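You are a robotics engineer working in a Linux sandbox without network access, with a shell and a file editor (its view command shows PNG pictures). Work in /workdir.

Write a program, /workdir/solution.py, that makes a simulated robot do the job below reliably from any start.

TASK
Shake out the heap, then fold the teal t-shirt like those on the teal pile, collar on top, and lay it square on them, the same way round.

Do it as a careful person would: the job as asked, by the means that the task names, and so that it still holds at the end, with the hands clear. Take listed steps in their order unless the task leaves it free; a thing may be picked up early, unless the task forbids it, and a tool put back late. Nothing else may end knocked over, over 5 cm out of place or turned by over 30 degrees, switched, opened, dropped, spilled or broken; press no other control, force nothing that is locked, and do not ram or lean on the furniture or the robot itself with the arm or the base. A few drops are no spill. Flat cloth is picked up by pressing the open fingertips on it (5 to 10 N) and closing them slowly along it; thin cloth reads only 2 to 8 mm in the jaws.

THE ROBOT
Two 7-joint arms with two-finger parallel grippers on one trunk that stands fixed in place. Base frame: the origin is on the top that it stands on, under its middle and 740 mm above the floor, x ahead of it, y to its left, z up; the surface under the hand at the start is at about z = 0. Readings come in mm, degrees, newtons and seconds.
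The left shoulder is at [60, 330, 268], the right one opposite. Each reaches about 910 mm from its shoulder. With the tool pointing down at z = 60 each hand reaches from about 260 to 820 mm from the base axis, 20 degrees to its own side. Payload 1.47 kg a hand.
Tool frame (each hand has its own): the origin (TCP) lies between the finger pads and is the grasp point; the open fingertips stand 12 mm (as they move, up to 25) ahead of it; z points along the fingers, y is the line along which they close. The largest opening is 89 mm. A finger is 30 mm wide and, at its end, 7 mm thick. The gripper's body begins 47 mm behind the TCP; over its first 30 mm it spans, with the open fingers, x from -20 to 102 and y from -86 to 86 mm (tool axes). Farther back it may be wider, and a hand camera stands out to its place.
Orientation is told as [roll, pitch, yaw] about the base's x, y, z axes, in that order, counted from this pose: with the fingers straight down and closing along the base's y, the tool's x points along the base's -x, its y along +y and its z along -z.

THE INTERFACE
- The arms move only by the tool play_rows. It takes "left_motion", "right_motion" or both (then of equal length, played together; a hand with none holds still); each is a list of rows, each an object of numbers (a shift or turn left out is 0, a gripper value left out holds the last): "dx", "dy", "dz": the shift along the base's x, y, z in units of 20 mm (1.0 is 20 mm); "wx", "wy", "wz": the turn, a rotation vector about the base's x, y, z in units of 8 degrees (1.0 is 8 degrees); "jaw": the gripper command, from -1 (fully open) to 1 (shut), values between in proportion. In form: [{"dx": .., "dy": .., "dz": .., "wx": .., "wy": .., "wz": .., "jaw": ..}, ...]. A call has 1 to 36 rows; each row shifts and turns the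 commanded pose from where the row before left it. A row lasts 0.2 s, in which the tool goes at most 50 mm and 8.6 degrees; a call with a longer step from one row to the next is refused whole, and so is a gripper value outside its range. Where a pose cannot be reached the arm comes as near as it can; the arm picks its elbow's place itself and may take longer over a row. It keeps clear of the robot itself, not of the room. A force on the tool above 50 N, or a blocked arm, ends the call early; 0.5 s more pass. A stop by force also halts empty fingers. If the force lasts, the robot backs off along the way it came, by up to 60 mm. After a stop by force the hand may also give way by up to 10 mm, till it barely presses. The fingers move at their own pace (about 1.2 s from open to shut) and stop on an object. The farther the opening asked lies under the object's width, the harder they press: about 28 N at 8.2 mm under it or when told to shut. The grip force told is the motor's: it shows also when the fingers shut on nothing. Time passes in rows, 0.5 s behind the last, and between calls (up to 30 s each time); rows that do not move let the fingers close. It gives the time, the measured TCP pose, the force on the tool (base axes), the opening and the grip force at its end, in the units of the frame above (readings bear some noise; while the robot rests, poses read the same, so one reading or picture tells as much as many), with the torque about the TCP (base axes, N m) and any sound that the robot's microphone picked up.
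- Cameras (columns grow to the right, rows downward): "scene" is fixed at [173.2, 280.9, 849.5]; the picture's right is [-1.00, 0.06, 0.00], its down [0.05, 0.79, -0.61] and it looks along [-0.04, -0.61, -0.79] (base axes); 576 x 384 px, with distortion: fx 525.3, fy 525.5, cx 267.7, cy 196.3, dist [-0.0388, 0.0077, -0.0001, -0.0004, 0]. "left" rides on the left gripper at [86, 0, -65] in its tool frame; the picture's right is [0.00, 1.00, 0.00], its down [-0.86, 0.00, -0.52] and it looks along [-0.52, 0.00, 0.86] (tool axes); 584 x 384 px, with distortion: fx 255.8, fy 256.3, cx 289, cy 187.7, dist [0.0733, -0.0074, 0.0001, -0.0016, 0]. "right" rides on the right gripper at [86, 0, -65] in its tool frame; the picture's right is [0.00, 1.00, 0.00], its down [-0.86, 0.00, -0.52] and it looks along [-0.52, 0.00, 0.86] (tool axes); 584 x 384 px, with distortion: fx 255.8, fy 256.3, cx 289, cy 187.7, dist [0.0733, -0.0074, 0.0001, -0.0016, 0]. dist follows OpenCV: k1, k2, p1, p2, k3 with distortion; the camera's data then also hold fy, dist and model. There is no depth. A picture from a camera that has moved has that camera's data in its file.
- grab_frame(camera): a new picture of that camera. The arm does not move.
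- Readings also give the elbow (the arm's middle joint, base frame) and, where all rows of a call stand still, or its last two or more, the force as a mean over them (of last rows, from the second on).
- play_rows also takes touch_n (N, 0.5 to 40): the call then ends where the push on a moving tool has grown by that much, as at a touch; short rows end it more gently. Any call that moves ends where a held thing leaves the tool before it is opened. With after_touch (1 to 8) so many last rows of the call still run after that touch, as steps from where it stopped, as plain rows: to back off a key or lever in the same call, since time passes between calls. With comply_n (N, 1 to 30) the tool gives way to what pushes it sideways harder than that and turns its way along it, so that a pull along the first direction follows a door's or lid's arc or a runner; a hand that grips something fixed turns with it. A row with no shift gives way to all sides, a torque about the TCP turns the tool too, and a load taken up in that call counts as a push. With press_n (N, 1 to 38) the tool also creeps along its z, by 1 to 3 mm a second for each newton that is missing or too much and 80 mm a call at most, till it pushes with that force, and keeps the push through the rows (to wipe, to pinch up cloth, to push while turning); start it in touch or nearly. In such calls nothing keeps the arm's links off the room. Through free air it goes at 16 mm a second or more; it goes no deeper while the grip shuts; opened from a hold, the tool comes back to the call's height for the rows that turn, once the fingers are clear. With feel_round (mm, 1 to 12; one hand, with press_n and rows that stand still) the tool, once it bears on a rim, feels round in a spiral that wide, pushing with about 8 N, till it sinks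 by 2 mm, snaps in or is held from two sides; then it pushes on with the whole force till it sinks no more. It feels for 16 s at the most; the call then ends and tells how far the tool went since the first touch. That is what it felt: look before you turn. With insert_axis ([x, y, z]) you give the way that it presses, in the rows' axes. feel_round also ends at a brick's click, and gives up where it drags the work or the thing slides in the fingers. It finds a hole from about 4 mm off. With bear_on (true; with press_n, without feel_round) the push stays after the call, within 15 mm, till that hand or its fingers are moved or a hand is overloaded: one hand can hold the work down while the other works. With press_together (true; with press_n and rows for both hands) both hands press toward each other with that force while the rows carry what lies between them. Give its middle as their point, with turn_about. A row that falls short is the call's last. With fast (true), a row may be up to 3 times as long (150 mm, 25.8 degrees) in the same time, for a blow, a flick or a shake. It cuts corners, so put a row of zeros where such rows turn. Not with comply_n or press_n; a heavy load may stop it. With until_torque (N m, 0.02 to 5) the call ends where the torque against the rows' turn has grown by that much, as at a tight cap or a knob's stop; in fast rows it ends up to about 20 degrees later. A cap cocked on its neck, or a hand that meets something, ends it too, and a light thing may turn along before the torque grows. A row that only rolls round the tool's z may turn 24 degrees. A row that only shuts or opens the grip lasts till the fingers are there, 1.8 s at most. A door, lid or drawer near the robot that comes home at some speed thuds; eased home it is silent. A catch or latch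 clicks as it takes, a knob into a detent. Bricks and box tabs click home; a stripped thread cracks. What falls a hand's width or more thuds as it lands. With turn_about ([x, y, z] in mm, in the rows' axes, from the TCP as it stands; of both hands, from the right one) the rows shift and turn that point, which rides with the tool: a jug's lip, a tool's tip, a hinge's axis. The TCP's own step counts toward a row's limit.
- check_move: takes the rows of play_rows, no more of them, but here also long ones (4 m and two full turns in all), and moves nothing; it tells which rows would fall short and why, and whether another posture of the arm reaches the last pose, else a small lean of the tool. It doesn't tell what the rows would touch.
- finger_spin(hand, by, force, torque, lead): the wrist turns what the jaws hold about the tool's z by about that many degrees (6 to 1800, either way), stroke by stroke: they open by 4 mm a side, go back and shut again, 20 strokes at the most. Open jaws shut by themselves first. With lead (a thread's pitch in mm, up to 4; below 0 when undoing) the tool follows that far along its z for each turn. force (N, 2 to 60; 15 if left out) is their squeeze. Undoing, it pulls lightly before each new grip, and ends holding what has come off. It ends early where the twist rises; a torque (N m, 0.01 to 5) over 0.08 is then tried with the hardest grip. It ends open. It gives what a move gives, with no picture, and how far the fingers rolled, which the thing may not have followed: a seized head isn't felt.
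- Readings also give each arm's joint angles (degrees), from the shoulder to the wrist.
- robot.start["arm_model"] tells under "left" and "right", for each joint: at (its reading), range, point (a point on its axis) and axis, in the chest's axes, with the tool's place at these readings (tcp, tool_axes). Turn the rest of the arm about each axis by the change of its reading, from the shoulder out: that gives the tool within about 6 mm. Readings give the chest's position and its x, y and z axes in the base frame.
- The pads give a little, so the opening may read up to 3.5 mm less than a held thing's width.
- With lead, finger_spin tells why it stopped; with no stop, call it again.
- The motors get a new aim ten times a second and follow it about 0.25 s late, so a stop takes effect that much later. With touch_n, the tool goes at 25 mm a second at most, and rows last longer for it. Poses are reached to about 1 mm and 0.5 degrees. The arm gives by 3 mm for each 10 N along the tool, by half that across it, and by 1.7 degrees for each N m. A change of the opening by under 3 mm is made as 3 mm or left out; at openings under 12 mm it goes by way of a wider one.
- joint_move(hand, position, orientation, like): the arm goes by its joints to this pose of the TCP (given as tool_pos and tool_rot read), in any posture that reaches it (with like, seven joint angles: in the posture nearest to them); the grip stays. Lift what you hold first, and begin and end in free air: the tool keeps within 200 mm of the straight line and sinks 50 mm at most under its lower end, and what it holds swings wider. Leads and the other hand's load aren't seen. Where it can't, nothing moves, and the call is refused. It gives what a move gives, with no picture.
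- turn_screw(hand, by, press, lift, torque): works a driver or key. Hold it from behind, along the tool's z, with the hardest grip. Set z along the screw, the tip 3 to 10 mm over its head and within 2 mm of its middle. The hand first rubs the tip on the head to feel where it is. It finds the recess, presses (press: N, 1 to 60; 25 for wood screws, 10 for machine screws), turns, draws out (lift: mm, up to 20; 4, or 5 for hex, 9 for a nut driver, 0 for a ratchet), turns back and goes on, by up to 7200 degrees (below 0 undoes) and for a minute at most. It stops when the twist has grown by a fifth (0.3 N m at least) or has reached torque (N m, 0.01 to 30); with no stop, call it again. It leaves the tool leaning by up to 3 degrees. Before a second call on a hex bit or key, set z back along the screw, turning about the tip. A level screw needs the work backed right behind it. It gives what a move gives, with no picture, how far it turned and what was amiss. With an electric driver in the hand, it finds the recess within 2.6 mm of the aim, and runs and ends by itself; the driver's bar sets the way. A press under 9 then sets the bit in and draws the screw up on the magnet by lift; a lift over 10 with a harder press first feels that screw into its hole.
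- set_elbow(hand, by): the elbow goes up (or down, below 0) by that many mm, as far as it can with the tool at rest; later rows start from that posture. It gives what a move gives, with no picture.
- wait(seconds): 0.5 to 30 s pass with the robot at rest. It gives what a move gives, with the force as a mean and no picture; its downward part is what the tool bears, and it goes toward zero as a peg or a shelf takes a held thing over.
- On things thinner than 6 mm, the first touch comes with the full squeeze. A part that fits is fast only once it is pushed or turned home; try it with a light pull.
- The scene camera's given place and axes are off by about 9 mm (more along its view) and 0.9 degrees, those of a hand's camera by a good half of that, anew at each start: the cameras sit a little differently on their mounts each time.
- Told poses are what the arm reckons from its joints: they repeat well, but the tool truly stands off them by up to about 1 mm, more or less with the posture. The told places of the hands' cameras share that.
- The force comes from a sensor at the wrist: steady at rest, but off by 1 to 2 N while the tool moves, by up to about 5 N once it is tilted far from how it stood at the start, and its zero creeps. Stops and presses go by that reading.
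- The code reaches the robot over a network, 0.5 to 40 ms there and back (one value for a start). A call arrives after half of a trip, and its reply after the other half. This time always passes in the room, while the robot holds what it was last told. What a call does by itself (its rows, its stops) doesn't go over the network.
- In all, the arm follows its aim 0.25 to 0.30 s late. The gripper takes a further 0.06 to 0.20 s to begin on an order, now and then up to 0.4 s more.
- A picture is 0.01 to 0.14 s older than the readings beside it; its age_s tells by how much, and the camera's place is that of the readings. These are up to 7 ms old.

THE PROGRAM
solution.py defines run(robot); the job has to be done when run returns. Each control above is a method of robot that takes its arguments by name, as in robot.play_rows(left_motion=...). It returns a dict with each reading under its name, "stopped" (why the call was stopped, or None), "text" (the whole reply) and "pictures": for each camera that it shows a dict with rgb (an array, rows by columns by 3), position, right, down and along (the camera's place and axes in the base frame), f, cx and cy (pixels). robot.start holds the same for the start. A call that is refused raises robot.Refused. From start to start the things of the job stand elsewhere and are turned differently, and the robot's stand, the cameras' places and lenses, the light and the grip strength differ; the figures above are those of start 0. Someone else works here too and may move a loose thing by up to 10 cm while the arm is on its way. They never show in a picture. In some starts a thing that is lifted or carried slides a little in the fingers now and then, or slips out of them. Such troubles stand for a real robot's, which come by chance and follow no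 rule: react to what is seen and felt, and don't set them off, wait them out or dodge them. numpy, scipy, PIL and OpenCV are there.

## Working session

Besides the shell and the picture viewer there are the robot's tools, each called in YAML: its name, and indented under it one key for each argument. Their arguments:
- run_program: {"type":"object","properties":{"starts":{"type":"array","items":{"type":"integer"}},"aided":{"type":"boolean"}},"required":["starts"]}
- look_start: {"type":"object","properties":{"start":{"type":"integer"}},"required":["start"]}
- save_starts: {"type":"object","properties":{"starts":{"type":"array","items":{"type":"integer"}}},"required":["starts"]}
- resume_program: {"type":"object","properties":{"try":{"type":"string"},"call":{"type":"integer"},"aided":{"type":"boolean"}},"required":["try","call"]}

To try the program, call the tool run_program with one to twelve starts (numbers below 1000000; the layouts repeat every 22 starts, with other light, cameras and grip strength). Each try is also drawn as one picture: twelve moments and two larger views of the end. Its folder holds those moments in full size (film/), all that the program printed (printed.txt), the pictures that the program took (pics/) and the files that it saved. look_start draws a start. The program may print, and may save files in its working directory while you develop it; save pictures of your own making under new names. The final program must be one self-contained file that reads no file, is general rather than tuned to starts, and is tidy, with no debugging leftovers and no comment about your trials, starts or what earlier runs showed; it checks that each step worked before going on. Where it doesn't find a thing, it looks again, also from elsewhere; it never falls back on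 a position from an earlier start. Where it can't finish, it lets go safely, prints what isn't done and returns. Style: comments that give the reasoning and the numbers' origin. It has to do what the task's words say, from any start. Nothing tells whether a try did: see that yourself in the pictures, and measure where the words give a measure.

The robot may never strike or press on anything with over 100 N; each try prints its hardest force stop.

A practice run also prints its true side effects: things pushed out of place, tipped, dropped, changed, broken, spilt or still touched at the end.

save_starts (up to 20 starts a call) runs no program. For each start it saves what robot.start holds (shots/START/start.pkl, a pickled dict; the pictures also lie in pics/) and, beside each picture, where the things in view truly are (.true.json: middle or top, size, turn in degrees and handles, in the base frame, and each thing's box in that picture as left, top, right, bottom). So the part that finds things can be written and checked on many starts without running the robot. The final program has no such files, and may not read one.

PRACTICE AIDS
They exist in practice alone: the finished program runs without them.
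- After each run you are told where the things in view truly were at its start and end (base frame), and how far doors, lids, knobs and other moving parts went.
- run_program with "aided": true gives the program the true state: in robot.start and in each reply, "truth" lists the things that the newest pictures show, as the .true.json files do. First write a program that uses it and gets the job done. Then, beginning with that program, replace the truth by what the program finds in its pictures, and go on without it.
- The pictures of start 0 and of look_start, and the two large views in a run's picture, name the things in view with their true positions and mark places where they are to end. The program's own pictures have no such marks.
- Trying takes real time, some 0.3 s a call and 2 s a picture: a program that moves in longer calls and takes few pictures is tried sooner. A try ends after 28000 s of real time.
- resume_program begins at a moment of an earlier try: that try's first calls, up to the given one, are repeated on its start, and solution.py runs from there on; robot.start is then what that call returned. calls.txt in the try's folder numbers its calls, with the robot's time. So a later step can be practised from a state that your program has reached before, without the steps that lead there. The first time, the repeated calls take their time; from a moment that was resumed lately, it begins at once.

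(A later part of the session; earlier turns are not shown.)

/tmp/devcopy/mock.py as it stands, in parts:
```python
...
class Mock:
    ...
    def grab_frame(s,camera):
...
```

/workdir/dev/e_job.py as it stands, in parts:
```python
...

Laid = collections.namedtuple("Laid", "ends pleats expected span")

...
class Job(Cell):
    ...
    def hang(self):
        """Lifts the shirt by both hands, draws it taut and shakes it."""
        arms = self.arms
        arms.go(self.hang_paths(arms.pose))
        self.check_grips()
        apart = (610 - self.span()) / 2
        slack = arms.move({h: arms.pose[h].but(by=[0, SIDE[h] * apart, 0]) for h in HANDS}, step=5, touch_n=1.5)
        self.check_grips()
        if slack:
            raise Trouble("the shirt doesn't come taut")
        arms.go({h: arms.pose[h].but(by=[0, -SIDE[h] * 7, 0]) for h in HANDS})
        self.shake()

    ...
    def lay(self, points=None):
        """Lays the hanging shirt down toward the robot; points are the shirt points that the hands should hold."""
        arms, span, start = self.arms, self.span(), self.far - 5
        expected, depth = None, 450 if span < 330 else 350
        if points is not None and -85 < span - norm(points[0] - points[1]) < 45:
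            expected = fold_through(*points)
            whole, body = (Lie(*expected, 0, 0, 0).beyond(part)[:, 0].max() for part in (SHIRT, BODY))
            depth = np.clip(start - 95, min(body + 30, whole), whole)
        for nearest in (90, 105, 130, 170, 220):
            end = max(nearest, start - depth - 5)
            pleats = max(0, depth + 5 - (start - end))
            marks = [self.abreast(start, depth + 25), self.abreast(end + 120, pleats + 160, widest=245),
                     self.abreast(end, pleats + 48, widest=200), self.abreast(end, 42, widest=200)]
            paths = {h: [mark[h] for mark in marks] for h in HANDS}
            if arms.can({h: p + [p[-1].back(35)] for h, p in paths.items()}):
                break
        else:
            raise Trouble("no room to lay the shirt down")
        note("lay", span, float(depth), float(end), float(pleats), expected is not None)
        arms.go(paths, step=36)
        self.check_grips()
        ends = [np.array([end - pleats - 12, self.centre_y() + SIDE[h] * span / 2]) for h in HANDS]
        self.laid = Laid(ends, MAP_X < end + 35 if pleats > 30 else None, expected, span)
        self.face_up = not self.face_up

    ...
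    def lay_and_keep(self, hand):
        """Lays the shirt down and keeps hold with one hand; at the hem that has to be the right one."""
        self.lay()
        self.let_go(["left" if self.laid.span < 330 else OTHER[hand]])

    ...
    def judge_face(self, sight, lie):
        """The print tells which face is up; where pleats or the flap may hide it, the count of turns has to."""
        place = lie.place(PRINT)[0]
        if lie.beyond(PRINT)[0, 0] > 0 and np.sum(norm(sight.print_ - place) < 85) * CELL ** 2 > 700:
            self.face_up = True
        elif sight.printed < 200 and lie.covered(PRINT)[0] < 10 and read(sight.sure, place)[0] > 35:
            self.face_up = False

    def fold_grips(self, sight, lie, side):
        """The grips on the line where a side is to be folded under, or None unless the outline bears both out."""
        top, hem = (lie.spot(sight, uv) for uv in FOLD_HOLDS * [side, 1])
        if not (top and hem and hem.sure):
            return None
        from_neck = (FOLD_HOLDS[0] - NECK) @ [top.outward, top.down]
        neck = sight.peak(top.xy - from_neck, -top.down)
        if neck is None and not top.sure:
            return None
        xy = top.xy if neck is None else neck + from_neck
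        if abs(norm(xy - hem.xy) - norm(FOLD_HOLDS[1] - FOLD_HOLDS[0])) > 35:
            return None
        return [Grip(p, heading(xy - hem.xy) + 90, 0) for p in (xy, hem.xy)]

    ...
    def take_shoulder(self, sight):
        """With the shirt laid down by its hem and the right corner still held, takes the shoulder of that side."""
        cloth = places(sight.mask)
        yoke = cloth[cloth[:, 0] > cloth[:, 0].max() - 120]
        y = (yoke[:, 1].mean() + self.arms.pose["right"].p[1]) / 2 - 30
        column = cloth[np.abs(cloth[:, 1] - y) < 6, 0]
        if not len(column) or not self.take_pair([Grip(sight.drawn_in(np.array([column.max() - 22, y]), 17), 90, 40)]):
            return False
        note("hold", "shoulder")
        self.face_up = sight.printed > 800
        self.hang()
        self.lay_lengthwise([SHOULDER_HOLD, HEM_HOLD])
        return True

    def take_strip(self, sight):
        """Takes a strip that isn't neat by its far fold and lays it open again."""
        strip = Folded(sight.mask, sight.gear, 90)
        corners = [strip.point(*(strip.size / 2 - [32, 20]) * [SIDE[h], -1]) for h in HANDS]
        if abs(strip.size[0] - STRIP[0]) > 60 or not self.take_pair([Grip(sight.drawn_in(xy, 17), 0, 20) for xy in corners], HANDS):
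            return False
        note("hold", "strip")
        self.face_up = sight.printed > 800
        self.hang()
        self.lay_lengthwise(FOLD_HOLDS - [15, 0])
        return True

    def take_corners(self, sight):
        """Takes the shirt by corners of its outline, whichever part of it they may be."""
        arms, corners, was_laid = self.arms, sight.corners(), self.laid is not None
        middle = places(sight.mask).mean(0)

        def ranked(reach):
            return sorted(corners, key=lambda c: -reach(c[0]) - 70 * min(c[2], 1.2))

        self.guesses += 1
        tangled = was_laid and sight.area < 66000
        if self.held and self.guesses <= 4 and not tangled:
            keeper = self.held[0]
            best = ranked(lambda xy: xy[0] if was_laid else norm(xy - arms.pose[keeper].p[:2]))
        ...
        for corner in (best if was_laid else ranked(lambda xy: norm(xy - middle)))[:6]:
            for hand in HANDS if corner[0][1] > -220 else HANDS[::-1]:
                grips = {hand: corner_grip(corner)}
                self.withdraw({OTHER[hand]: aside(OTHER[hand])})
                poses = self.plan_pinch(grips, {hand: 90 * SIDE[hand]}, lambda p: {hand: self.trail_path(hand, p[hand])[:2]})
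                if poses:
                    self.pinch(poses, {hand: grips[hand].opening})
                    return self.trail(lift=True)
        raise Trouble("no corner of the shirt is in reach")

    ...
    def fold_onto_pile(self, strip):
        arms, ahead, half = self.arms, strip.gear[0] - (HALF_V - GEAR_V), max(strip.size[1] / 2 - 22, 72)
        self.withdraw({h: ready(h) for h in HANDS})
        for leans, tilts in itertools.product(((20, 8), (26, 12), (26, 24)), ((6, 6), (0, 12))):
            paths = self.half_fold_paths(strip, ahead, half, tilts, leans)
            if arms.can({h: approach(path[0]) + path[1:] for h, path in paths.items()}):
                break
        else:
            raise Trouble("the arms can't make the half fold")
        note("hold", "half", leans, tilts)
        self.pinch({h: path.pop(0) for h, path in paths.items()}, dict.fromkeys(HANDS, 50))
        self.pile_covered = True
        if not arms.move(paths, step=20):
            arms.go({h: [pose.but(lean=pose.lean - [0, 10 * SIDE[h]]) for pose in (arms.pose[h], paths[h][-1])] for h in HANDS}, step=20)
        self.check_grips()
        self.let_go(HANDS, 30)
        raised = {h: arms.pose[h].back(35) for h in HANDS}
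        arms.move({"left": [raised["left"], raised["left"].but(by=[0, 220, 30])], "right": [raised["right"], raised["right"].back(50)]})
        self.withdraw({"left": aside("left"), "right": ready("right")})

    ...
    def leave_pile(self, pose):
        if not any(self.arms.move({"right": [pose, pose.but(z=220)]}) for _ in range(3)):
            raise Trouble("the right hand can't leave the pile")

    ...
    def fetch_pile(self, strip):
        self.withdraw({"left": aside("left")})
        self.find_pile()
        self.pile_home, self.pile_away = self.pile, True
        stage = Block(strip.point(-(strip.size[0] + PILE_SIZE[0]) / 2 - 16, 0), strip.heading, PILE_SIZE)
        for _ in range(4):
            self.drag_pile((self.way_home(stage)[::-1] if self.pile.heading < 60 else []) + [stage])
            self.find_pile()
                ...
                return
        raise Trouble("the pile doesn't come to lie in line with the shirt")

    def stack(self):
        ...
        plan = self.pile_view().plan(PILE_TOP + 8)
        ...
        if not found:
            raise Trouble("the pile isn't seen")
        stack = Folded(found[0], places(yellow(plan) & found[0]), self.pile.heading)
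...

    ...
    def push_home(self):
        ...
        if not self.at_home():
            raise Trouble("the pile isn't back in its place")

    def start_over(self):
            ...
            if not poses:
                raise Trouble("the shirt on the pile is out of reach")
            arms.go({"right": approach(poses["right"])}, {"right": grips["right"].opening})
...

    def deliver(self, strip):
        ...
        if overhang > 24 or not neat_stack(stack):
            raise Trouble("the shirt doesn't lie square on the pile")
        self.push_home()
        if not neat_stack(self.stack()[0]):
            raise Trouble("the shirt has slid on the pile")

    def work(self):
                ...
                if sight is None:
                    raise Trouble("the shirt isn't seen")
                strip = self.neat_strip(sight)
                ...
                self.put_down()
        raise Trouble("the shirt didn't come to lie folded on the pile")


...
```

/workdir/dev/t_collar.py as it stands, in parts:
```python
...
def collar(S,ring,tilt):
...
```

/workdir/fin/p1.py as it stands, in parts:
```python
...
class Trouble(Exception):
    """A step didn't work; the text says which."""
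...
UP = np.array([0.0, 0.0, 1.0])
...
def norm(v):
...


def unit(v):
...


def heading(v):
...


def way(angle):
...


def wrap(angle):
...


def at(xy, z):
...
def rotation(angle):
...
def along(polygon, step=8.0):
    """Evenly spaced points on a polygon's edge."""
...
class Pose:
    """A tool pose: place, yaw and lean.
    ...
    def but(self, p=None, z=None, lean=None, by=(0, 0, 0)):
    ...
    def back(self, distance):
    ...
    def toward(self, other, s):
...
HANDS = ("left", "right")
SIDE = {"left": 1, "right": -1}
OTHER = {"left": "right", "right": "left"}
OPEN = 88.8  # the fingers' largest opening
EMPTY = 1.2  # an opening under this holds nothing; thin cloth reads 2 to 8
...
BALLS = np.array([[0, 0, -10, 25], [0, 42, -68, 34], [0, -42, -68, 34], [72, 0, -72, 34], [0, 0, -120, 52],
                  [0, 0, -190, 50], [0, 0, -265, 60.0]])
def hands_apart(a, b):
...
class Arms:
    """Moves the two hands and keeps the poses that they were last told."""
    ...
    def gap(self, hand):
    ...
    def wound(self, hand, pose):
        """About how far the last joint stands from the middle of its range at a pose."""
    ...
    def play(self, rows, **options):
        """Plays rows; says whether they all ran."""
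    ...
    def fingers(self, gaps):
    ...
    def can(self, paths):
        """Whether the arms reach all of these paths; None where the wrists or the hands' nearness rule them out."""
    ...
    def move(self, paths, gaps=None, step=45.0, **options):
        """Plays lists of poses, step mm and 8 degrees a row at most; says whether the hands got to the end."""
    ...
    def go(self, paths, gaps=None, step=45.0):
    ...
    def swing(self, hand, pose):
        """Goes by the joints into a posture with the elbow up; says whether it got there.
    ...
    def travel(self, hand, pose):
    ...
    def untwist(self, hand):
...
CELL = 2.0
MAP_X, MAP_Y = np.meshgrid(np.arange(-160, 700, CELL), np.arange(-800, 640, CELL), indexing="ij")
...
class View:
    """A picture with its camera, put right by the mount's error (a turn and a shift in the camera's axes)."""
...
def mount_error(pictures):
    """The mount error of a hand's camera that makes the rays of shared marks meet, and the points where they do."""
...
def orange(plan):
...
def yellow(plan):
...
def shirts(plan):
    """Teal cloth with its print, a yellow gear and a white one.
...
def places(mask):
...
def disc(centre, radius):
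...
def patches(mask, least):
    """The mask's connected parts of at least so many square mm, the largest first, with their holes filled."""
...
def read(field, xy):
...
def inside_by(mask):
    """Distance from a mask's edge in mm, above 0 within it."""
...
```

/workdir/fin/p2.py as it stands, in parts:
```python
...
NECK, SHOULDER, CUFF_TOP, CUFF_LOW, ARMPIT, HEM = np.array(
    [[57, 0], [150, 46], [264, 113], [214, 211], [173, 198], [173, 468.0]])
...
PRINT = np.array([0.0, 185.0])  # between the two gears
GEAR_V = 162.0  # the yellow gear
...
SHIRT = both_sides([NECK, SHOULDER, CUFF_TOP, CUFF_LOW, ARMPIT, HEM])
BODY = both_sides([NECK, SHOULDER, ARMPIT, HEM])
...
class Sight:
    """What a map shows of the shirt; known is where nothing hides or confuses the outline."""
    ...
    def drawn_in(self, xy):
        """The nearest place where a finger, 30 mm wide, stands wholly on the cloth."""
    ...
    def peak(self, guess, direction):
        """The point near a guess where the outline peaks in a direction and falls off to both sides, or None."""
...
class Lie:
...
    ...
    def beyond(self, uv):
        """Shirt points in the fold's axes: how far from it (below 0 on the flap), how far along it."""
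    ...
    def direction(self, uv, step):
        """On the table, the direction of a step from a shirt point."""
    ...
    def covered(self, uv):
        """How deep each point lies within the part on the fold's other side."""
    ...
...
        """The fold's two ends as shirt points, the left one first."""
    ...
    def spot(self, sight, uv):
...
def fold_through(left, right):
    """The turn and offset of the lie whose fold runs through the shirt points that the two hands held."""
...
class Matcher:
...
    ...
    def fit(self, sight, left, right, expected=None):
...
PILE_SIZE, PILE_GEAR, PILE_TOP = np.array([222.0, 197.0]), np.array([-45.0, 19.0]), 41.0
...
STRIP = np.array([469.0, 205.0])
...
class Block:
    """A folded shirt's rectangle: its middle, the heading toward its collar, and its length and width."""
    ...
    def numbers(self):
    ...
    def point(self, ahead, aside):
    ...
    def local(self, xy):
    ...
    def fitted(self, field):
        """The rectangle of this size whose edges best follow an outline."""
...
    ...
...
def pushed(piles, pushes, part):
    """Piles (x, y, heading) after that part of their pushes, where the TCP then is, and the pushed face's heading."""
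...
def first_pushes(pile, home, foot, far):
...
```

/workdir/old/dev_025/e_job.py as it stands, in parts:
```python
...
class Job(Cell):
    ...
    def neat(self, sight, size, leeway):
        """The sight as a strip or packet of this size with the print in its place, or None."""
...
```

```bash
        """The outline's corners. Cloth fills half of a disc on a straight edge (sharpness 0) and a quarter of one at
        a right angle (sharpness 1)."""
        ring, cloth, mask = outline(self.mask), places(self.mask), self.mask.astype(np.float32)
        filled = np.mean([read(cv2.filter2D(mask, -1, ball(r) / ball(r).sum()), ring) for r in (11, 22)], axis=0)
        sharp = 4 * (0.53 - filled)
        peaks = (sharp == ndi.maximum_filter1d(sharp, 25, mode="wrap")) & (sharp > 0.2) & (read(self.sure, ring) > 10)
        return [Corner(tip, unit(tip - cloth[norm(cloth - tip) < 40].mean(0)), s)
                for tip, s in zip(ring[peaks], sharp[peaks])]


class Lie:
    """How the shirt lies after it has hung from two hands: flat but for one straight fold, where they held it.

    turn and offset place the fold on the shirt; x, y and facing place it on the table.
    """

    def __init__(self, turn, offset, x=0.0, y=0.0, facing=0.0):
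        self.numbers = np.array([turn, offset, x, y, facing], float)
        self.turn, self.offset, self.origin, self.frame = rotation(turn), offset, np.array([x, y]), rotation(facing)
        self.match = 0.0  # with a sight: the area that the two share over the area that they cover

    def beyond(self, uv):
        """Shirt points in the fold's axes: how far from it (below 0 on the flap), how far along it."""
        return (np.atleast_2d(uv) - MIDDLE) @ self.turn.T + [self.offset, 0]

    def on_table(self, in_fold_axes):
        return in_fold_axes @ self.frame.T + self.origin

    def place(self, uv):
        q = self.beyond(uv)
        return self.on_table(np.c_[np.abs(q[:, 0]), q[:, 1]])

    def direction(self, uv, step):
        """On the table, the direction of a step from a shirt point."""
        return unit(self.place(uv + unit(step))[0] - self.place(uv)[0])

    def covered(self, uv):
        """How deep each point lies within the part on the fold's other side."""
        twins = (self.beyond(uv) * [-1, 1] - [self.offset, 0]) @ self.turn + MIDDLE
        return np.array([cv2.pointPolygonTest(SHIRT.astype(np.float32), (u, v), True) for u, v in twins.tolist()])

    def fold_ends(self):
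        """The fold's two ends as shirt points, the left one first."""
        q = self.beyond(EDGE)
        on = np.abs(q[:, 0]) < max(q[:, 0].min(), 0) + 14
        return EDGE[on][[q[on, 1].argmax(), q[on, 1].argmin()]]

    def mask(self):
        q = self.beyond(SHIRT)
        past_fold = (np.dstack([MAP_X, MAP_Y]) - self.origin) @ self.frame[:, 0] > 0
        return past_fold & (drawn(cells(self.on_table(q))) | drawn(cells(self.on_table(q * [-1, 1]))))

    def refined(self, sight):
        """The lie near this one whose bare edges and fold best follow the outline."""
        lie = self
        for scale in (12, 5):  # misses of more than so many mm count little: a sleeve may lie anyhow
            bare = EDGE[(lie.covered(EDGE) < 0) & (read(sight.sure, lie.place(EDGE)) > 6)]
            fold = np.c_[np.zeros(30), np.linspace(*lie.beyond(lie.fold_ends())[:, 1], 30)]
            fold = fold[read(sight.sure, lie.on_table(fold)) > 6]
            start = lie.numbers

            def miss(numbers):
                moved = Lie(*numbers)
                points = np.vstack([moved.place(bare), moved.on_table(fold)])
                return np.r_[read(sight.field, points), [0.2, 0.1, 0.1, 0.1, 1.0] * (numbers - start)]

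            lie = Lie(*least_squares(miss, start, loss="cauchy", f_scale=scale, x_scale=[1, 4, 4, 4, 1], max_nfev=30).x)
        model = lie.mask()
        lie.match = (model & sight.mask & sight.known).sum() / max(1, ((model | sight.mask) & sight.known).sum())
        return lie

    def spot(self, sight, uv):
        """Where a shirt point lies, or None unless it lies clear of the flap and in plain view.

        Cloth gives, so the edge within 110 mm of the point is fitted once more by itself. The spot is sure if two
        thirds of that edge then lie within 6 mm of the outline.
        """
        centre, near = self.place(uv)[0], EDGE[norm(EDGE - uv) < 110]
        points = self.place(near)
        points = points[(self.covered(near) < 0) & (read(sight.sure, points) > 4)] - centre
        if self.covered(uv)[0] > -22 or read(sight.sure, centre)[0] < 15 or len(points) < 0.3 * len(near):
            return None

        def miss(move):
            return read(sight.field, points @ rotation(move[2]).T + centre + move[:2])

        move = np.zeros(3)
        for scale in (10, 3):
            move = least_squares(lambda m: np.r_[miss(m), [0.1, 0.1, 0.25] * m], move, loss="cauchy", f_scale=scale).x
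        agree = np.sum(np.abs(miss(move)) < 6) / max(len(points), 0.6 * len(near))
        sure = agree > 0.65 and norm(move[:2]) < 50 and abs(move[2]) < 25
        move = move if sure else np.zeros(3)
        xy = sight.drawn_in(centre + move[:2])
        outward, down = (rotation(move[2]) @ self.direction(uv, step) for step in ([np.sign(uv[0]), 0], [0, 1]))
        return Spot(xy, outward, down, sure) if norm(xy - centre) < 70 else None


def fold_through(left, right):
    """The turn and offset of the lie whose fold runs through the shirt points that the two hands held."""
    turn = 90 - heading(left - right)
    offset = ((MIDDLE - left) @ rotation(turn).T)[0]
    return (turn, offset) if offset >= 0 else (-turn, -offset)


class Matcher:
    """Finds the lie by comparing a sight with coarse pictures of all lies, 5 degrees and 10 mm apart."""

    STEP, DEEP, WIDE = 8.0, 68, 84  # mm a cell, and cells from and along the fold: room for the shirt's diagonal

    def __init__(self):
        lies, surplus, due = [], [], []
        for turn, offset in itertools.product(range(0, 360, 5), range(0, 290, 10)):
            lie = Lie(turn, offset)
            ends = lie.beyond(lie.fold_ends())
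            if np.ptp(ends[:, 1]) > 180 and ends[:, 0].min() < 14:  # a fold that two hands can have held
                mid = ends[:, 1].mean()
                whole, body = (self.raster(lie.beyond(part) - [0, mid]) for part in (SHIRT, BODY))
                lies.append((turn, offset, mid, np.ptp(ends[:, 1])))
                due.append(0.5 * (whole + body))  # a missing sleeve costs half, as it may lie turned in
                surplus.append(1 - whole - due[-1])
        self.lies, self.surplus, self.due = np.array(lies), np.array(surplus, np.float32), np.array(due, np.float32)

    def raster(self, q):
        """A polygon in the fold's axes, folded over and drawn at twice the fineness for soft edges."""
        fine = drawn(q / (self.STEP / 2) + [2 * self.DEEP - 0.5, self.WIDE - 0.5], (4 * self.DEEP, 2 * self.WIDE))
        fine = fine[2 * self.DEEP:] | fine[:2 * self.DEEP][::-1]
        return fine.reshape(self.DEEP, 2, self.WIDE, 2).mean((1, 3), dtype=np.float32).ravel()

    def fit(self, sight, left, right, expected=None):
        """The lie that best explains a sight, with its fold within about 60 mm of the line between two points."""
        origin, facing = (left + right) / 2, heading(left - right) - 90
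        a, b = np.meshgrid(np.arange(-7, self.DEEP + 7) + 0.5, np.arange(-8, self.WIDE + 8) - self.WIDE / 2 + 0.5,
                           indexing="ij")
        grid = self.STEP * np.c_[a.ravel(), b.ravel()] @ rotation(facing).T + origin
        seen, known = (read(ndi.uniform_filter(m.astype(np.float32), 4), grid).reshape(a.shape).astype(np.float32)
                       for m in (sight.mask & sight.known, sight.known))
        shifts = np.array(list(itertools.product(range(15), range(17))))
        seen_at, known_at = (np.array([m[i:i + self.DEEP, j:j + self.WIDE].ravel() for i, j in shifts])
                             for m in (seen, known))
        shifts = self.STEP * (shifts - [7, 8])
        # The cost counts the cells that differ. The fold should be some 45 mm longer than the hands were apart.
        cost = self.surplus @ seen_at.T + self.due @ known_at.T + (seen.sum() - seen_at.sum(1))
        cost += (norm(shifts) / 10) ** 2 + ((self.lies[:, 3:] - norm(left - right) - 45) / 15) ** 2
        if expected:
            cost += (wrap(self.lies[:, :1] - expected[0]) / 2) ** 2 + ((self.lies[:, 1:2] - expected[1]) / 6) ** 2
        found = []
        for _ in range(1 if expected else 3):
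            k, s = np.unravel_index(cost.argmin(), cost.shape)
            turn, offset, mid, _ = self.lies[k]
            x, y = origin + rotation(facing) @ (shifts[s] - [0, mid])
            found.append(Lie(turn, offset, x, y, facing).refined(sight))
            cost[np.abs(wrap(self.lies[:, 0] - turn)) <= 20] = np.inf
        return max(found, key=lambda lie: lie.match)


# ----------------------------------------------------------------------------------------------------- folded shirts

# The pile as pictures show it: its top shirt's length and width, that shirt's yellow gear from its middle (toward the
# collar, to the left), and its height. With the lower shirt, which lies a little askew, it takes up 20 mm more.
PILE_SIZE, PILE_GEAR, PILE_TOP = np.array([222.0, 197.0]), np.array([-45.0, 19.0]), 41.0
PILE_HALF = np.array([122.0, 107.0])

# The strip is as long as the shirt, and its width lies between the pile's top and its whole breadth.
STRIP = np.array([469.0, 205.0])
STRIP_GEAR, STACK_GEAR = np.array([87.0, -2.0]), np.array([-39.0, -2.0])  # before and after the half fold


class Block:
    """A folded shirt's rectangle: its middle, the heading toward its collar, and its length and width."""

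    def __init__(self, middle, toward_collar, size=PILE_SIZE):
        self.middle, self.heading, self.size = np.array(middle, float), toward_collar, np.array(size, float)
        self.frame = rotation(toward_collar)

    def numbers(self):
        return np.r_[self.middle, self.heading]

    def point(self, ahead, aside):
        return self.middle + self.frame @ [ahead, aside]

    def local(self, xy):
        return (xy - self.middle) @ self.frame

    def outside(self, xy):
        """How far points lie outside the rectangle, below 0 within it."""
        return (np.abs(self.local(xy)) - self.size / 2).max(-1)

    def corners(self, margin=0.0):
        return np.array([[1, 1], [1, -1], [-1, -1], [-1, 1]]) * (self.size / 2 + margin) @ self.frame.T + self.middle

    def mask(self, margin):
        return drawn(cells(self.corners(margin)))

    def moved(self, shift, turn=0.0):
        return Block(self.middle + shift, self.heading + turn, self.size)

    def fitted(self, field):
        """The rectangle of this size whose edges best follow an outline."""
        def miss(n):
            return read(field, along(self.moved(n[:2], n[2]).corners()))

        n = least_squares(miss, np.zeros(3), loss="cauchy", f_scale=4, x_scale=[1, 1, 0.5]).x
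        return self.moved(n[:2], n[2])


class Folded(Block):
    """The smallest rectangle round a mask's bulk (all but 1.5 % on each side), heading about that way."""

    def __init__(self, mask, gear, about):
        cloth = places(mask)
        angles = about + np.arange(-45, 45, 0.5)
        boxes = [np.percentile(cloth[::5] @ rotation(angle), [1.5, 98.5], axis=0) for angle in angles]
        angle = angles[np.argmin([(high - low).prod() for low, high in boxes])]
        low, high = np.percentile(cloth @ rotation(angle), [1.5, 98.5], axis=0)
        super().__init__(rotation(angle) @ (low + high) / 2, angle, (high - low) / 0.97)
        self.filled = len(cloth) * CELL ** 2 / self.size.prod()
        self.sticks_out = self.outside(outline(mask)).max()
        self.gear = self.local(gear.mean(0)) if len(gear) > 400 else np.full(2, np.inf)  # half of it has to show


class Strip(Folded):
    """The shirt with both sides folded under, and its worst fault as a part of what is allowed.

    The limits leave room within the job's 25 mm for the half fold's own error. The neck's points always stand some
    10 mm out of the rectangle. A turned-up hem shows as sharp shadows in the last 85 mm.
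    """

    def __init__(self, sight):
        super().__init__(sight.mask, sight.gear, 90)
        body = self.moved(self.frame @ [125, 0]).mask(40)
        self.curl = creases(sight.plan, sight.mask & ~body) / 0.04
        self.fault = np.abs(np.r_[(self.size - STRIP) / (14, 15), (self.gear - STRIP_GEAR) / 28, self.sticks_out / 17,
                                  (1 - self.filled) / 0.026, creases(sight.plan, sight.mask & body) / 0.029,
                                  self.curl]).max()


class Stack(Folded):
    """The outline that the folded shirt and the pile under it share."""

    def __init__(self, plan, mask, pile):
        super().__init__(mask, places(yellow(plan) & mask), pile.heading)
        self.overhang = pile.outside(outline(mask)).max()
        self.creases = creases(plan, self.mask(-17))

    def square(self):
        """Whether the print lies on top and in its place, and the outline is still about the pile's."""
        return (np.all(np.abs(self.gear - STACK_GEAR) < [22, 32]) and self.sticks_out < 18
                and np.all(self.size < PILE_SIZE + [28, 30]))


# A push on the pile: the face (in degrees from the collar's), its length, and its bend as a part of the tightest.
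PUSHES = np.array(list(itertools.product((0, 90, 180, 270), (30, 55, 85, 120), (-1, -0.5, 0, 0.5, 1))))
PUSH_ASIDE, PUSH_RADIUS = 62.0, 175.0  # pushed that far off a face's middle, the pile slides on such a circle


def pushed(piles, pushes, part):
    """Piles (x, y, heading) after that part of their pushes, where the TCP then is, and the pushed face's heading."""
    face, length, bend = pushes.T
    turn = np.degrees(part * length * bend / PUSH_RADIUS)
    normal = piles[:, 2] + face + turn
    middle = piles[:, :2] - (part * length * way(normal - turn / 2)).T
    stand_off = np.where(face % 180, PILE_HALF[1], PILE_HALF[0]) + 20  # the leaning fingers' tips lead the TCP
    tcp = middle + (stand_off * way(normal) + PUSH_ASIDE * bend * way(normal + 90)).T
    return np.c_[middle, piles[:, 2] + turn], tcp, normal


def extent(headings):
    """How far piles with these headings reach from their middles along x and y."""
    cos, sin = np.abs(way(headings))
    return PILE_HALF @ [cos, sin], PILE_HALF @ [sin, cos]


def first_pushes(pile, home, foot, far):
    """The pushes that begin the best series of up to six toward home, best first; none if nothing is to be gained.

    A beam search with all costs in mm: 7 for a push, what is left of the way, and every mm of lacking room.
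    """
    # The table surely reaches as far as the pile lay, and to x = 20 and y = -600; beyond lie its edge and the wall.
    rear, wall = np.minimum(home[:2] - extent(home[2]) - 30, [20, -600])

    def miss(piles):
        # The job allows 50 mm and 30 degrees, so a degree weighs 1.6 mm. Under 18 mm little is left to gain.
        return np.hypot(18, np.hypot(norm(piles[:, :2] - home[:2]), 1.6 * (piles[:, 2] - home[2])))

    def cramped(piles, tcp, normal):
        to_foot, (half_x, half_y) = foot - piles[:, :2], extent(piles[:, 2])
        column = np.abs([(to_foot * way(piles[:, 2] + turn).T).sum(1) for turn in (0, 90)]).T
        wrist = tcp + 75 * way(normal).T
        wound = wrap(normal - heading((tcp - foot).T) + 180)
        return np.max([np.zeros(len(piles)),
                       75 - norm(np.maximum(column - PILE_HALF, 0)),  # the radius of the column's base
                       piles[:, 0] + half_x - far, rear - piles[:, 0] + half_x, wall - piles[:, 1] + half_y,
                       tcp[:, 0] + 60 - far, wall + 60 - wrist[:, 1],  # the hand's own thickness
                       210 - norm(wrist - foot), 190 - norm(tcp - foot),  # as near as the arm can fold
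                       np.abs(wound) - 160], axis=0)

    piles, costs, firsts, best = pile[None], np.zeros(1), None, np.full(len(PUSHES), np.inf)
    for _ in range(6):
        old, push = np.divmod(np.arange(len(piles) * len(PUSHES)), len(PUSHES))
        steps = [pushed(piles[old], PUSHES[push], part) for part in (0, 1)]
        piles, costs = steps[-1][0], costs[old] + 7 + sum(cramped(*step) for step in steps)
        firsts = push if firsts is None else firsts[old]
        np.minimum.at(best, firsts, costs + miss(piles))
        # Of the series that can still win, the cheapest to each box of 16 mm and 8 degrees goes on.
        order = np.argsort(costs + 0.1 * miss(piles))
        order = order[costs[order] + 7 < best.min() - 18]
        boxes = np.round(piles[order] / [16, 16, 8]) @ [1, 1e3, 1e6]
        keep = order[np.sort(np.unique(boxes, return_index=True)[1])][:4000]
        piles, costs, firsts = piles[keep], costs[keep], firsts[keep]
    return [PUSHES[i] for i in np.argsort(best) if best[i] < miss(pile[None])[0]]


E
grep -n "spun\|\.force(\|but(.*yaw=\|gears(" /workdir/dev/[a-e]_*.py
```

```text
/workdir/dev/a_base.py:73:    def but(self, p=None, z=None, yaw=None, lean=None, by=None):
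/workdir/dev/a_base.py:81:    def spun(self, yaw):
/workdir/dev/a_base.py:199:        self.pose.update({h: self.measured(h) for h in rows if not done or "press_n" in options or norm(self.force(h)) < 3})
/workdir/dev/d_cell.py:27:def gears(plan):
/workdir/dev/d_cell.py:87:            guesses = [Block(gear - rotation(angle) @ PILE_GEAR, angle, PILE_SIZE) for gear in gears(plan)
```

```bash
cd /workdir/fin; cat > p3.py <<'E'
# ---------------------------------------------------------------------------------------------------- the work place

SLOPE = 0.57  # the leaflets at the table's far side lean back by 30 degrees


def looking_down(p, yaw):
    """The hand's camera looks 31 degrees off the fingers, so this lean sets it straight down."""
    return Pose(p, yaw, -31 * way(yaw))


def overhead(hand):
    """From here the hand's camera sees the whole table between the two columns."""
    return looking_down([280, 170 * SIDE[hand], 530], 90 * SIDE[hand])


def ready(hand):
    """In front of the arm's own column and out of the other camera's view of the shirt."""
    return Pose([300, 270 * SIDE[hand], 290], 90 * SIDE[hand])


def aside(hand):
    """Leaves the whole middle to the other arm."""
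    return Pose([330, 400 * SIDE[hand], 400], 90 * SIDE[hand], (0, -20 * SIDE[hand]))


def approach(pose):
    return [pose.back(130), pose]


class Grip:
    """A pinch: where, along which heading the jaws shut, by how many degrees that may be off, from what opening,
    and on what height. An opening of 56 mm gathers enough to catch the shirt's front and back together."""

    def __init__(self, xy, across, play, opening=56.0, level=0.0):
        self.xy, self.across, self.play, self.opening, self.level = np.array(xy, float), across, play, opening, level


class Cell:
    """The work place, and the looks and grips that all steps use."""

    def __init__(self, robot):
        self.robot, self.arms = robot, Arms(robot)
        self.mount = {h: np.zeros(6) for h in HANDS}
        self.far = None  # x of the leaflets' foot: the table is free up to there
        self.pile = None
        self.held = []  # the hands that hold the shirt

    def picture(self, hand):
        return self.robot.grab_frame(camera=hand)["pictures"][hand]

    def look(self, hand):
        return View(self.picture(hand), self.mount[hand])

    def survey(self):
        """Takes five pictures with each hand, turned well apart, to measure its camera's mount and the table's depth."""
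        arms, points = self.arms, []
        arms.swing("right", ready("right").but(by=[0, -100, 100]))
        for hand in HANDS:
            s, pictures = SIDE[hand], [self.robot.start["pictures"][hand]]
            arms.swing(hand, looking_down([380, 160 * s, 420], 30 * s))
            pictures.append(self.picture(hand))
            for pose in (Pose([330, 20 * s, 380], 90 * s, (20, -31 * s)), overhead(hand),
                         looking_down([380, 100 * s, 420], 150 * s)):
                arms.go({hand: pose})
                pictures.append(self.picture(hand))
            self.mount[hand], shared = mount_error(pictures)
            points.append(shared)
            arms.go({hand: ready(hand).but(by=[0, 60 * s, 60])})
        # Nearly all marks above the table's far half lie on the leaflets' print, which is 265 mm high.
        x, _, z = np.vstack(points).T
        feet = (x - SLOPE * z)[(z > 15) & (z < 270) & (x > 380)]
        if len(feet) < 30:
            raise Trouble("the table's far side isn't seen")
        self.far = np.median(feet)

    def pile_view(self, shift=(0, 0)):
        """Looks down on the pile, at first on the table's right end. The hand keeps off the column and the wall."""
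        above = np.array([260.0, -520.0]) if self.pile is None else np.maximum(self.pile.middle, [200, -540])
        self.arms.travel("right", looking_down(at(above + shift + [0, 40], 380), -270))
        if self.arms.gap("right") < OPEN - 5:
            self.arms.fingers({"right": OPEN})
        return self.look("right")

    def find_pile(self):
        """Turns the pile's rectangle about each yellow gear until it fits; the gear's place tells the collar's end."""
        for shift in ((0, 0), (70, 80), (0, 120)):
            plan = self.pile_view(shift).plan(PILE_TOP - 3)  # the outline is that of the top shirt's rounded edge
            cloth = shirts(plan)
            field = inside_by(cloth)
            gears = [places(gear).mean(0) for gear in patches(yellow(plan) & cloth, 1500)]
            guesses = [Block(gear - rotation(angle) @ PILE_GEAR, angle) for gear in gears
                       if gear[1] < -200 or (self.pile and norm(gear - self.pile.middle) < 120)
                       for angle in range(-180, 180, 3)]
            scores = [np.mean(np.exp(-(read(field, along(guess.corners())) / 14) ** 2)) for guess in guesses]
            if scores and max(scores) > 0.4:  # the column or the strip may hide half of the outline
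                self.pile = guesses[np.argmax(scores)].fitted(inside_by(ndi.binary_fill_holes(cloth)))
                return
        raise Trouble("the pile isn't seen")

    def sight(self, hand, unsure=None):
        """The shirt as a hand sees it from where it is, or None."""
        view = self.look(hand)
        plan = view.plan(5.0)  # the height of the open shirt's edges
        shown = (MAP_X < self.far + 12) & ~self.pile.mask(14) & (plan.sum(2) > 0)
        found = patches(shirts(plan * shown[..., None]), 6000)
        known = shown if unsure is None else shown & ~unsure
        for centre, radius in zip(self.arms.pose[OTHER[hand]].points(BALLS[:, :3]), BALLS[:, 3]):
            if centre[2] < view.eye[2] - 100:  # what the other hand hides
                scale = view.eye[2] / (view.eye[2] - centre[2])
                known = known & ~disc(view.eye + scale * (centre - view.eye), 1.25 * scale * radius)
        return Sight(plan, found[0], known) if found else None

    def roomy(self, pose, opening):
        """Whether the gripper's body and camera clear the table, and these and the fingertips the leaflets."""
        knuckle, finger = 44 + opening / 2, 8 + opening / 2
        body = pose.points([(x, s * y, -47) for x, y in ((-20, knuckle), (20, knuckle), (102, 30)) for s in (1, -1)])
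        tips = pose.points([(x, s * finger, 22) for x in (-15, 15) for s in (1, -1)])
        x, _, z = np.vstack([body, tips]).T
        return body[:, 2].min() > 14 and (x - SLOPE * np.maximum(z, 0)).max() < self.far - 5

    def pinch_poses(self, hand, grip, yaw_wanted):
        """The tool poses for a grip with their costs, the most natural first.

        The tool leans only about the line along which the jaws shut, so that both fingertips still touch.
        """
        foot, found = self.arms.foot[hand], []
        offs = np.unique(grip.play * np.linspace(-1, 1, 5))
        for half_turns, off, tilt in itertools.product(range(-4, 5), offs, (0, 12, -12, 22, -22, 32, -32)):
            yaw = grip.across - 90 + 180 * half_turns + off
            # The fingertips, 21 mm ahead of the TCP and 15 mm to each side, stop 10 mm above the cloth's bed.
            pose = Pose(at(grip.xy, 10 + [21, 15] @ way(abs(tilt))), yaw, tilt * way(yaw))
            wrist = norm(pose.back(269).p[:2] - foot)  # the arm folds to 185 mm and stretches to 720 at this height
            if (abs(self.arms.wound(hand, pose)) <= 158 and max(185, min(norm(grip.xy - foot) - 30, 330)) < wrist < 720
                    and self.roomy(pose, grip.opening)):
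                cost = abs(yaw - yaw_wanted) / 70 + abs(off) / 20 + abs(tilt) / 14 + max(0, 225 - wrist) / 15
                found.append((cost, pose.but(by=grip.level * UP)))
        return sorted(found, key=lambda option: option[0])

    def plan_pinch(self, grips, yaws, then):
        """Poses for the grips from which the paths that then(poses) gives can be gone, or None."""
        options = [self.pinch_poses(h, grip, yaws[h])[:24] for h, grip in grips.items()]
        patience = 100  # good for five questions to the robot, or a hundred that are answered here
        for choice in sorted(itertools.product(*options), key=lambda c: sum(cost for cost, _ in c)):
            poses = dict(self.arms.pose, **{h: pose for h, (_, pose) in zip(grips, choice)})
            if hands_apart(*poses.values()) < 15:
                continue
            verdict = self.arms.can({h: (approach(poses[h]) if h in grips else [poses[h]] * 2) + path
                                     for h, path in then(poses).items()})
            if verdict:
                return {h: poses[h] for h in grips}
            patience -= 1 if verdict is None else 20
            if patience <= 0:
                break
        return None

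    def pinch(self, poses, openings, creep_rows=2):
        """Presses the open fingertips on the cloth with 5 N and shuts them along it."""
        self.arms.go({h: approach(pose) for h, pose in poses.items()}, openings)
        self.arms.play({h: [{}] * creep_rows + [{"jaw": 1}, {}] for h in poses}, press_n=5)
        self.held += list(poses)
        self.check_grips()

    def check_grips(self):
        for hand in self.held:
            if self.arms.gap(hand) < EMPTY:
                raise Trouble(f"the {hand} hand holds no cloth")

    def let_go(self, hands, opening=48.0):
        """Opens only part way, as fingers that spread wide would rake the cloth apart."""
        self.arms.fingers({h: max(opening, self.arms.gap(h)) for h in hands})
        self.held = [h for h in self.held if h not in hands]

    def get_clear(self, hand):
        """Frees a hand that can't go straight home: by any step off the cloth that it can make, then by the joints."""
        arms = self.arms
        outward, own_side = at(unit(arms.pose[hand].p[:2] - arms.foot[hand]), 0), at([0, SIDE[hand]], 0)
        for step in (120 * UP, 90 * outward + 90 * UP, 150 * own_side + 30 * UP, 90 * outward + 30 * UP, 40 * UP):
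            if arms.pose[hand].p[2] < 160 and arms.can({hand: arms.pose[hand].but(by=step)}):
                arms.move({hand: arms.pose[hand].but(by=step)})
        return arms.swing(hand, ready(hand))

    def withdraw(self, goals):
        """Takes empty hands out of the work to these poses: back along the fingers, apart, then high over the cloth."""
        arms = self.arms
        for hand, goal in goals.items():
            if arms.pose[hand].p[2] > 200 and abs(arms.pose[hand].yaw - goal.yaw) > 120:
                arms.swing(hand, goal)
        goals = {h: goal for h, goal in goals.items() if norm(arms.pose[h].p - goal.p) > 5}
        if not goals:
            return
        apart = unit(arms.pose["left"].p - arms.pose["right"].p) * max(0, 250 - arms.span()) / 2
        for out in (90, 35):
            paths = {}
            for hand, goal in goals.items():
                here = arms.pose[hand]
                raised = here.back(out if here.p[2] < 200 else 0)
                clear = raised.but(by=SIDE[hand] * apart)
                paths[hand] = [raised, clear, clear.toward(goal, 0.5).but(z=max(220, here.p[2])), goal]
            if arms.can(paths) and arms.move(paths, dict.fromkeys(goals, OPEN)):
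                break
        else:
            waiting = sorted(goals, key=lambda h: -norm(arms.pose[h].p[:2] - arms.foot[h]))
            for hand in 3 * waiting:  # one arm may be in the other's way
                if hand in waiting and self.get_clear(hand):
                    waiting.remove(hand)
            if waiting:
                raise Trouble(f"the {waiting[0]} arm can't get clear")
            arms.go(goals)
        for hand in goals:
            arms.untwist(hand)


# --------------------------------------------------------------------------------------------------------- the towel

class Towel:
    """The orange towel lies where the shirt needs room. It is parked at the table's left end for the while."""

    def __init__(self, cell):
        self.cell, self.home = cell, None

    def find(self, y):
        """The towel's middle, looked for from above that y first, or None."""
        for above in (y, 0, 350):
            self.cell.withdraw({"left": looking_down([280, np.clip(above, 170, 400), 530], 90), "right": ready("right")})
            plan = self.cell.look("left").plan(25.0)  # half of its height
            found = patches(orange(plan) & (MAP_X > 60) & (MAP_X < self.cell.far + 15), 5000)
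            if found:
                return places(found[0]).mean(0)
        return None

    def carry(self, source, goal):
        """Carries the towel without turning it; says whether the fingers had got hold of it."""
        arms, grasp = self.cell.arms, Pose(at(source, 36), 90)  # the tips stay 10 mm over the table
        arms.go({"left": [grasp.but(z=200), grasp.but(z=90), grasp]}, {"left": OPEN})
        arms.fingers({"left": 0})
        caught = arms.gap("left") > EMPTY
        if caught:
            # Lifted low it keeps its shape, and 30 mm nearer it passes the leaflets.
            stops = [at(source - [30, 0], 130), at(goal - [30, 0], 130), at(goal, 70), at(goal, 42)]
            arms.move({"left": [grasp.but(p=stop) for stop in stops]})
        arms.fingers({"left": OPEN})
        return caught

    def park(self):
        parking, y = np.array([self.cell.far - 130, 460]), 0  # the shirt is handled within y = 350
        for _ in range(5):
            place = self.find(y)
            if place is None or place[1] > 400:
                return
            if self.carry(place, parking) and self.home is None:
                self.home = place
            y = parking[1]
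        raise Trouble("the towel is still in the way")

    def put_back(self):
        if self.home is None:
            return
        y = 460
        for _ in range(5):
            place = self.find(y)
            if place is None:
                raise Trouble("the towel isn't seen")
            if norm(place - self.home) < 28:  # of the 50 mm allowed, the rest is left for its change of shape
                return
            self.carry(place, self.home)
            y = self.home[1]
        raise Trouble("the towel isn't back in its place")


E
cat > p4.py <<'E'
# ------------------------------------------------------------------------------------- shaking out and the side folds

HANG_Z = 535.0  # the shirt's length and a little air
STRIP_Y = 100.0  # the strip lies so far to the left that the pile has room at its hem
HEM_SPAN = 330.0  # hands that come taut nearer than this hold the hem or the shoulders, not a side or the sleeves
MOST_GUESSES, MOST_FLIPS = 4, 9  # so many holds of each kind without progress, and the shirt is shaken out anew

# Shirt points to pinch, about 20 mm within the edge. The line through the fold's holds lies half the strip's width
# from the middle.
HEM_HOLD, SHOULDER_HOLD = np.array([150.0, HEM[1] - 20]), np.array([125.0, 52.0])
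FOLD_HOLDS = np.array([[103.0, 39.0], [99.0, HEM[1] - 20]])

# The right hand keeps its corner of the hem through two hangs, in which the shirt turns half round under it. So it
# starts wound back by as much; else the twist would turn the hem up.
HEM_WIND = -170.0

# The last lay: its fold's two ends on the table, where pleats confuse the outline, the fold that is expected from the
# points held, and how far apart the hands were.
Laid = collections.namedtuple("Laid", "ends pleats expected span")


def corner_grip(corner):
    return Grip(corner.tip - 15 * corner.outward, heading(corner.outward) + 90, 40, 50)


def ranked(corners, reach):
    """The corners that reach farthest first; a right angle counts for 70 mm, as it is likely a cuff or the hem."""
    return sorted(corners, key=lambda corner: -reach(corner.tip) - 70 * min(corner.sharpness, 1.2))


class Shirt:
    """Brings the shirt from a heap to a strip, one hold a round."""

    def __init__(self, cell):
        self.cell, self.arms, self.matcher = cell, cell.arms, Matcher()
        self.laid, self.sides_folded = None, False
        self.face_up = False  # each lay turns the shirt over
        self.guesses = self.flips = 0

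    def look(self):
        """Looks from above with a free hand, and with the other one too if the first sees no shirt."""
        cell = self.cell
        for hand in HANDS:
            if hand not in cell.held:
                goals = {h: ready(h) for h in HANDS if h not in cell.held}
                goals[hand] = overhead(hand).but(by=[0, STRIP_Y if self.sides_folded else 0, 0])
                cell.withdraw(goals)
                sight = cell.sight(hand, self.laid.pleats if self.laid else None)
                if sight:
                    return sight
        raise Trouble("the shirt isn't seen")

    def put_down(self):
        """Lowers whatever the hands hold onto the free middle of the table and lets go of it."""
        cell, arms, low = self.cell, self.arms, {}
        for hand in cell.held:
            x, y, z = arms.pose[hand].p
            if z > 140 and arms.gap(hand) > EMPTY:
                low[hand] = Pose([np.clip(x, 240, cell.far - 130), np.clip(y, -200, 260), 70], arms.pose[hand].yaw)
        if low and not (arms.can(low) and arms.move(low)):
            keeper = min(low)
            cell.let_go([OTHER[keeper]])
            arms.swing(keeper, Pose([270, 150 * SIDE[keeper], 220], 90 * SIDE[keeper]))
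        self.laid = None
        cell.let_go(HANDS)
        cell.withdraw({h: ready(h) for h in HANDS})

    # Hanging and laying.

    def shake(self):
        self.arms.play({h: [{"dz": -4}, {"dz": 4}] * 3 + [{}] for h in self.cell.held}, fast=True)
        self.cell.check_grips()

    def one_handed(self, hand, y, z, lean):
        """A pose on the line along which one hand draws the shirt out; y counts toward its own side."""
        s = SIDE[hand]
        return Pose([min(300, self.cell.far - 170), y * s, z], 90 * s, (0, -lean * s))

    def lift_path(self, hand, pose):
        return [pose.back(60), self.one_handed(hand, 0.5 * pose.p[1] * SIDE[hand], 330, 10)]

    def shake_out(self, hand):
        """Shakes the shirt by one hand and draws it out along the table, which puts a true corner at its far end."""
        arms = self.arms
        self.laid, self.face_up, self.guesses, self.flips = None, False, 0, 0
        # From a corner the shirt hangs 620 mm long. The arm gets that high only with the fingers well leant.
        arms.go({hand: self.lift_path(hand, arms.pose[hand]) + [self.one_handed(hand, -60, 660, 50)]})
        self.shake()
        arms.go({hand: [self.one_handed(hand, *mark) for mark in ((-200, 600, 50), (60, 440, 35), (310, 150, 15))]})
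        self.cell.check_grips()

    def centre_y(self):
        """Midway between the columns, or a little to the left to keep the shirt's half length off the pile."""
        return float(np.clip(self.cell.pile.corners()[:, 1].max() + 250, 0, 25))

    def hang_paths(self, poses):
        """From the pinches up to the far side, the hands coming abreast on the way.

        The pinches use up some 20 mm of cloth. Nearer than 245 mm the hands' cameras would touch.
        """
        a, b = (poses[h].p[:2] for h in HANDS)
        span = max(norm(a - b) - 20, 245)
        lean = (max(0, self.cell.far - 490) / 4, 0)  # upright, the arms reach no farther at this height
        paths = {h: [poses[h].back(70)] for h in HANDS}
        for s, z in ((0.25, 210), (0.65, 360), (1, HANG_Z)):
            middle = (1 - s) * (a + b) / 2 + s * np.array([self.cell.far - 45, self.centre_y()])
            half = ((1 - s) * norm(a - b) + s * span) / 2 * way(90 + (1 - s) * wrap(heading(a - b) - 90))
            for h in HANDS:
                pose = poses[h].toward(Pose(poses[h].p, 90 * SIDE[h], lean), s)
                paths[h].append(pose.but(p=at(middle + SIDE[h] * half, z)))
        return paths

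    def hang(self):
        """Lifts the shirt by both hands, draws it taut by feel and shakes it."""
        arms = self.arms
        arms.go(self.hang_paths(arms.pose))
        self.cell.check_grips()
        apart = (610 - arms.span()) / 2  # no two points of the shirt lie farther apart
        slack = arms.move({h: arms.pose[h].but(by=[0, SIDE[h] * apart, 0]) for h in HANDS}, step=5, touch_n=1.5)
        self.cell.check_grips()
        if slack:
            raise Trouble("the shirt doesn't come taut")
        # A stop comes 0.25 s late at 25 mm a second; each hand gives that back.
        arms.go({h: arms.pose[h].but(by=[0, -SIDE[h] * 7, 0]) for h in HANDS})
        self.shake()

    def abreast(self, x, z, lean_x=0.0, widest=400.0, centre=None):
        """Both hands on a line across the table, as far apart as they are but at most widest from y = 0.

        Within 250 mm of its column a hand leans its wrist away from it, as far as the other hand leaves room.
        """
        poses, span, centre = {}, self.arms.span(), self.centre_y() if centre is None else centre
        for h in HANDS:
            xy = np.array([x, np.clip(centre + SIDE[h] * span / 2, -widest, widest)])
            inward = self.arms.foot[h] - xy
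            lean = np.clip((250 - norm(inward)) / 4.5, 0, np.clip((span - 250) / 4.5, 0, 25))
            poses[h] = Pose(at(xy, z), 90 * SIDE[h], lean * unit(inward) + [lean_x, 0])
        return poses

    def lay(self, points=None):
        """Lays the hanging shirt down toward the robot; points are the shirt points that the hands should hold.

        The hands sink as fast as they come nearer, so that the cloth isn't dragged. What the table has no room for
        goes into pleats at the near end.
        """
        arms, span, start = self.arms, self.arms.span(), self.cell.far - 5
        expected, depth = None, 450 if span < HEM_SPAN else 350  # about the shirt's length, or its width
        if points is not None and -85 < span - norm(points[0] - points[1]) < 45:
            expected = fold_through(*points)
            whole, body = (Lie(*expected).beyond(part)[:, 0].max() for part in (SHIRT, BODY))
            depth = np.clip(start - 95, min(body + 30, whole), whole)  # rather a bent sleeve than pleats
        for nearest in (90, 105, 130, 170, 220):  # as near to the trunk as the arms get
            end = max(nearest, start - depth - 5)
            pleats = max(0, depth + 5 - (start - end))
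            marks = [self.abreast(start, depth + 25), self.abreast(end + 120, pleats + 160, widest=245),
                     self.abreast(end, pleats + 48, widest=200), self.abreast(end, 42, widest=200)]
            paths = {h: [mark[h] for mark in marks] for h in HANDS}
            if arms.can({h: path + [path[-1].back(35)] for h, path in paths.items()}):
                break
        else:
            raise Trouble("there's no room to lay the shirt down")
        arms.go(paths, step=36)
        self.cell.check_grips()
        ends = [np.array([end - pleats - 12, self.centre_y() + SIDE[h] * span / 2]) for h in HANDS]
        self.laid = Laid(ends, MAP_X < end + 35 if pleats > 30 else None, expected, span)
        self.face_up = not self.face_up

    def lay_by_side(self, points):
        """Lays the shirt down collar to the left. If the hands' distance belies the points, the hem stays held."""
        self.lay(points)
        self.flips += 1
        self.cell.let_go(HANDS if self.laid.expected else ["left"])

    def lay_and_keep(self, hand):
        """Lays the shirt down and keeps hold with one hand; at the hem that has to be the right one."""
        self.lay()
        self.cell.let_go(["left" if self.laid.span < HEM_SPAN else OTHER[hand]])

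    def fold_sides(self, strip_x):
        """Lays the shirt, which hangs by the line of one side's fold, down as a strip about that x.

        The held side hangs behind already. The other side is laid toward the robot till just the strip's width still
        hangs, and that is laid back over it. The two holds lie 4 mm apart across the shirt, and so do their widths.
        """
        end, paths = strip_x + STRIP[1] / 2 - 7, {}
        for hand, wide in zip(HANDS, STRIP[1] + np.array([-5, 3])):
            marks = ((end - 18, 450), (end - 18, 385), (end - wide, wide + 31), (end - wide + 50, wide - 24),
                     (end - 23, 62, -20), (end, 38, -25))
            paths[hand] = [self.abreast(*mark, centre=STRIP_Y)[hand] for mark in marks]
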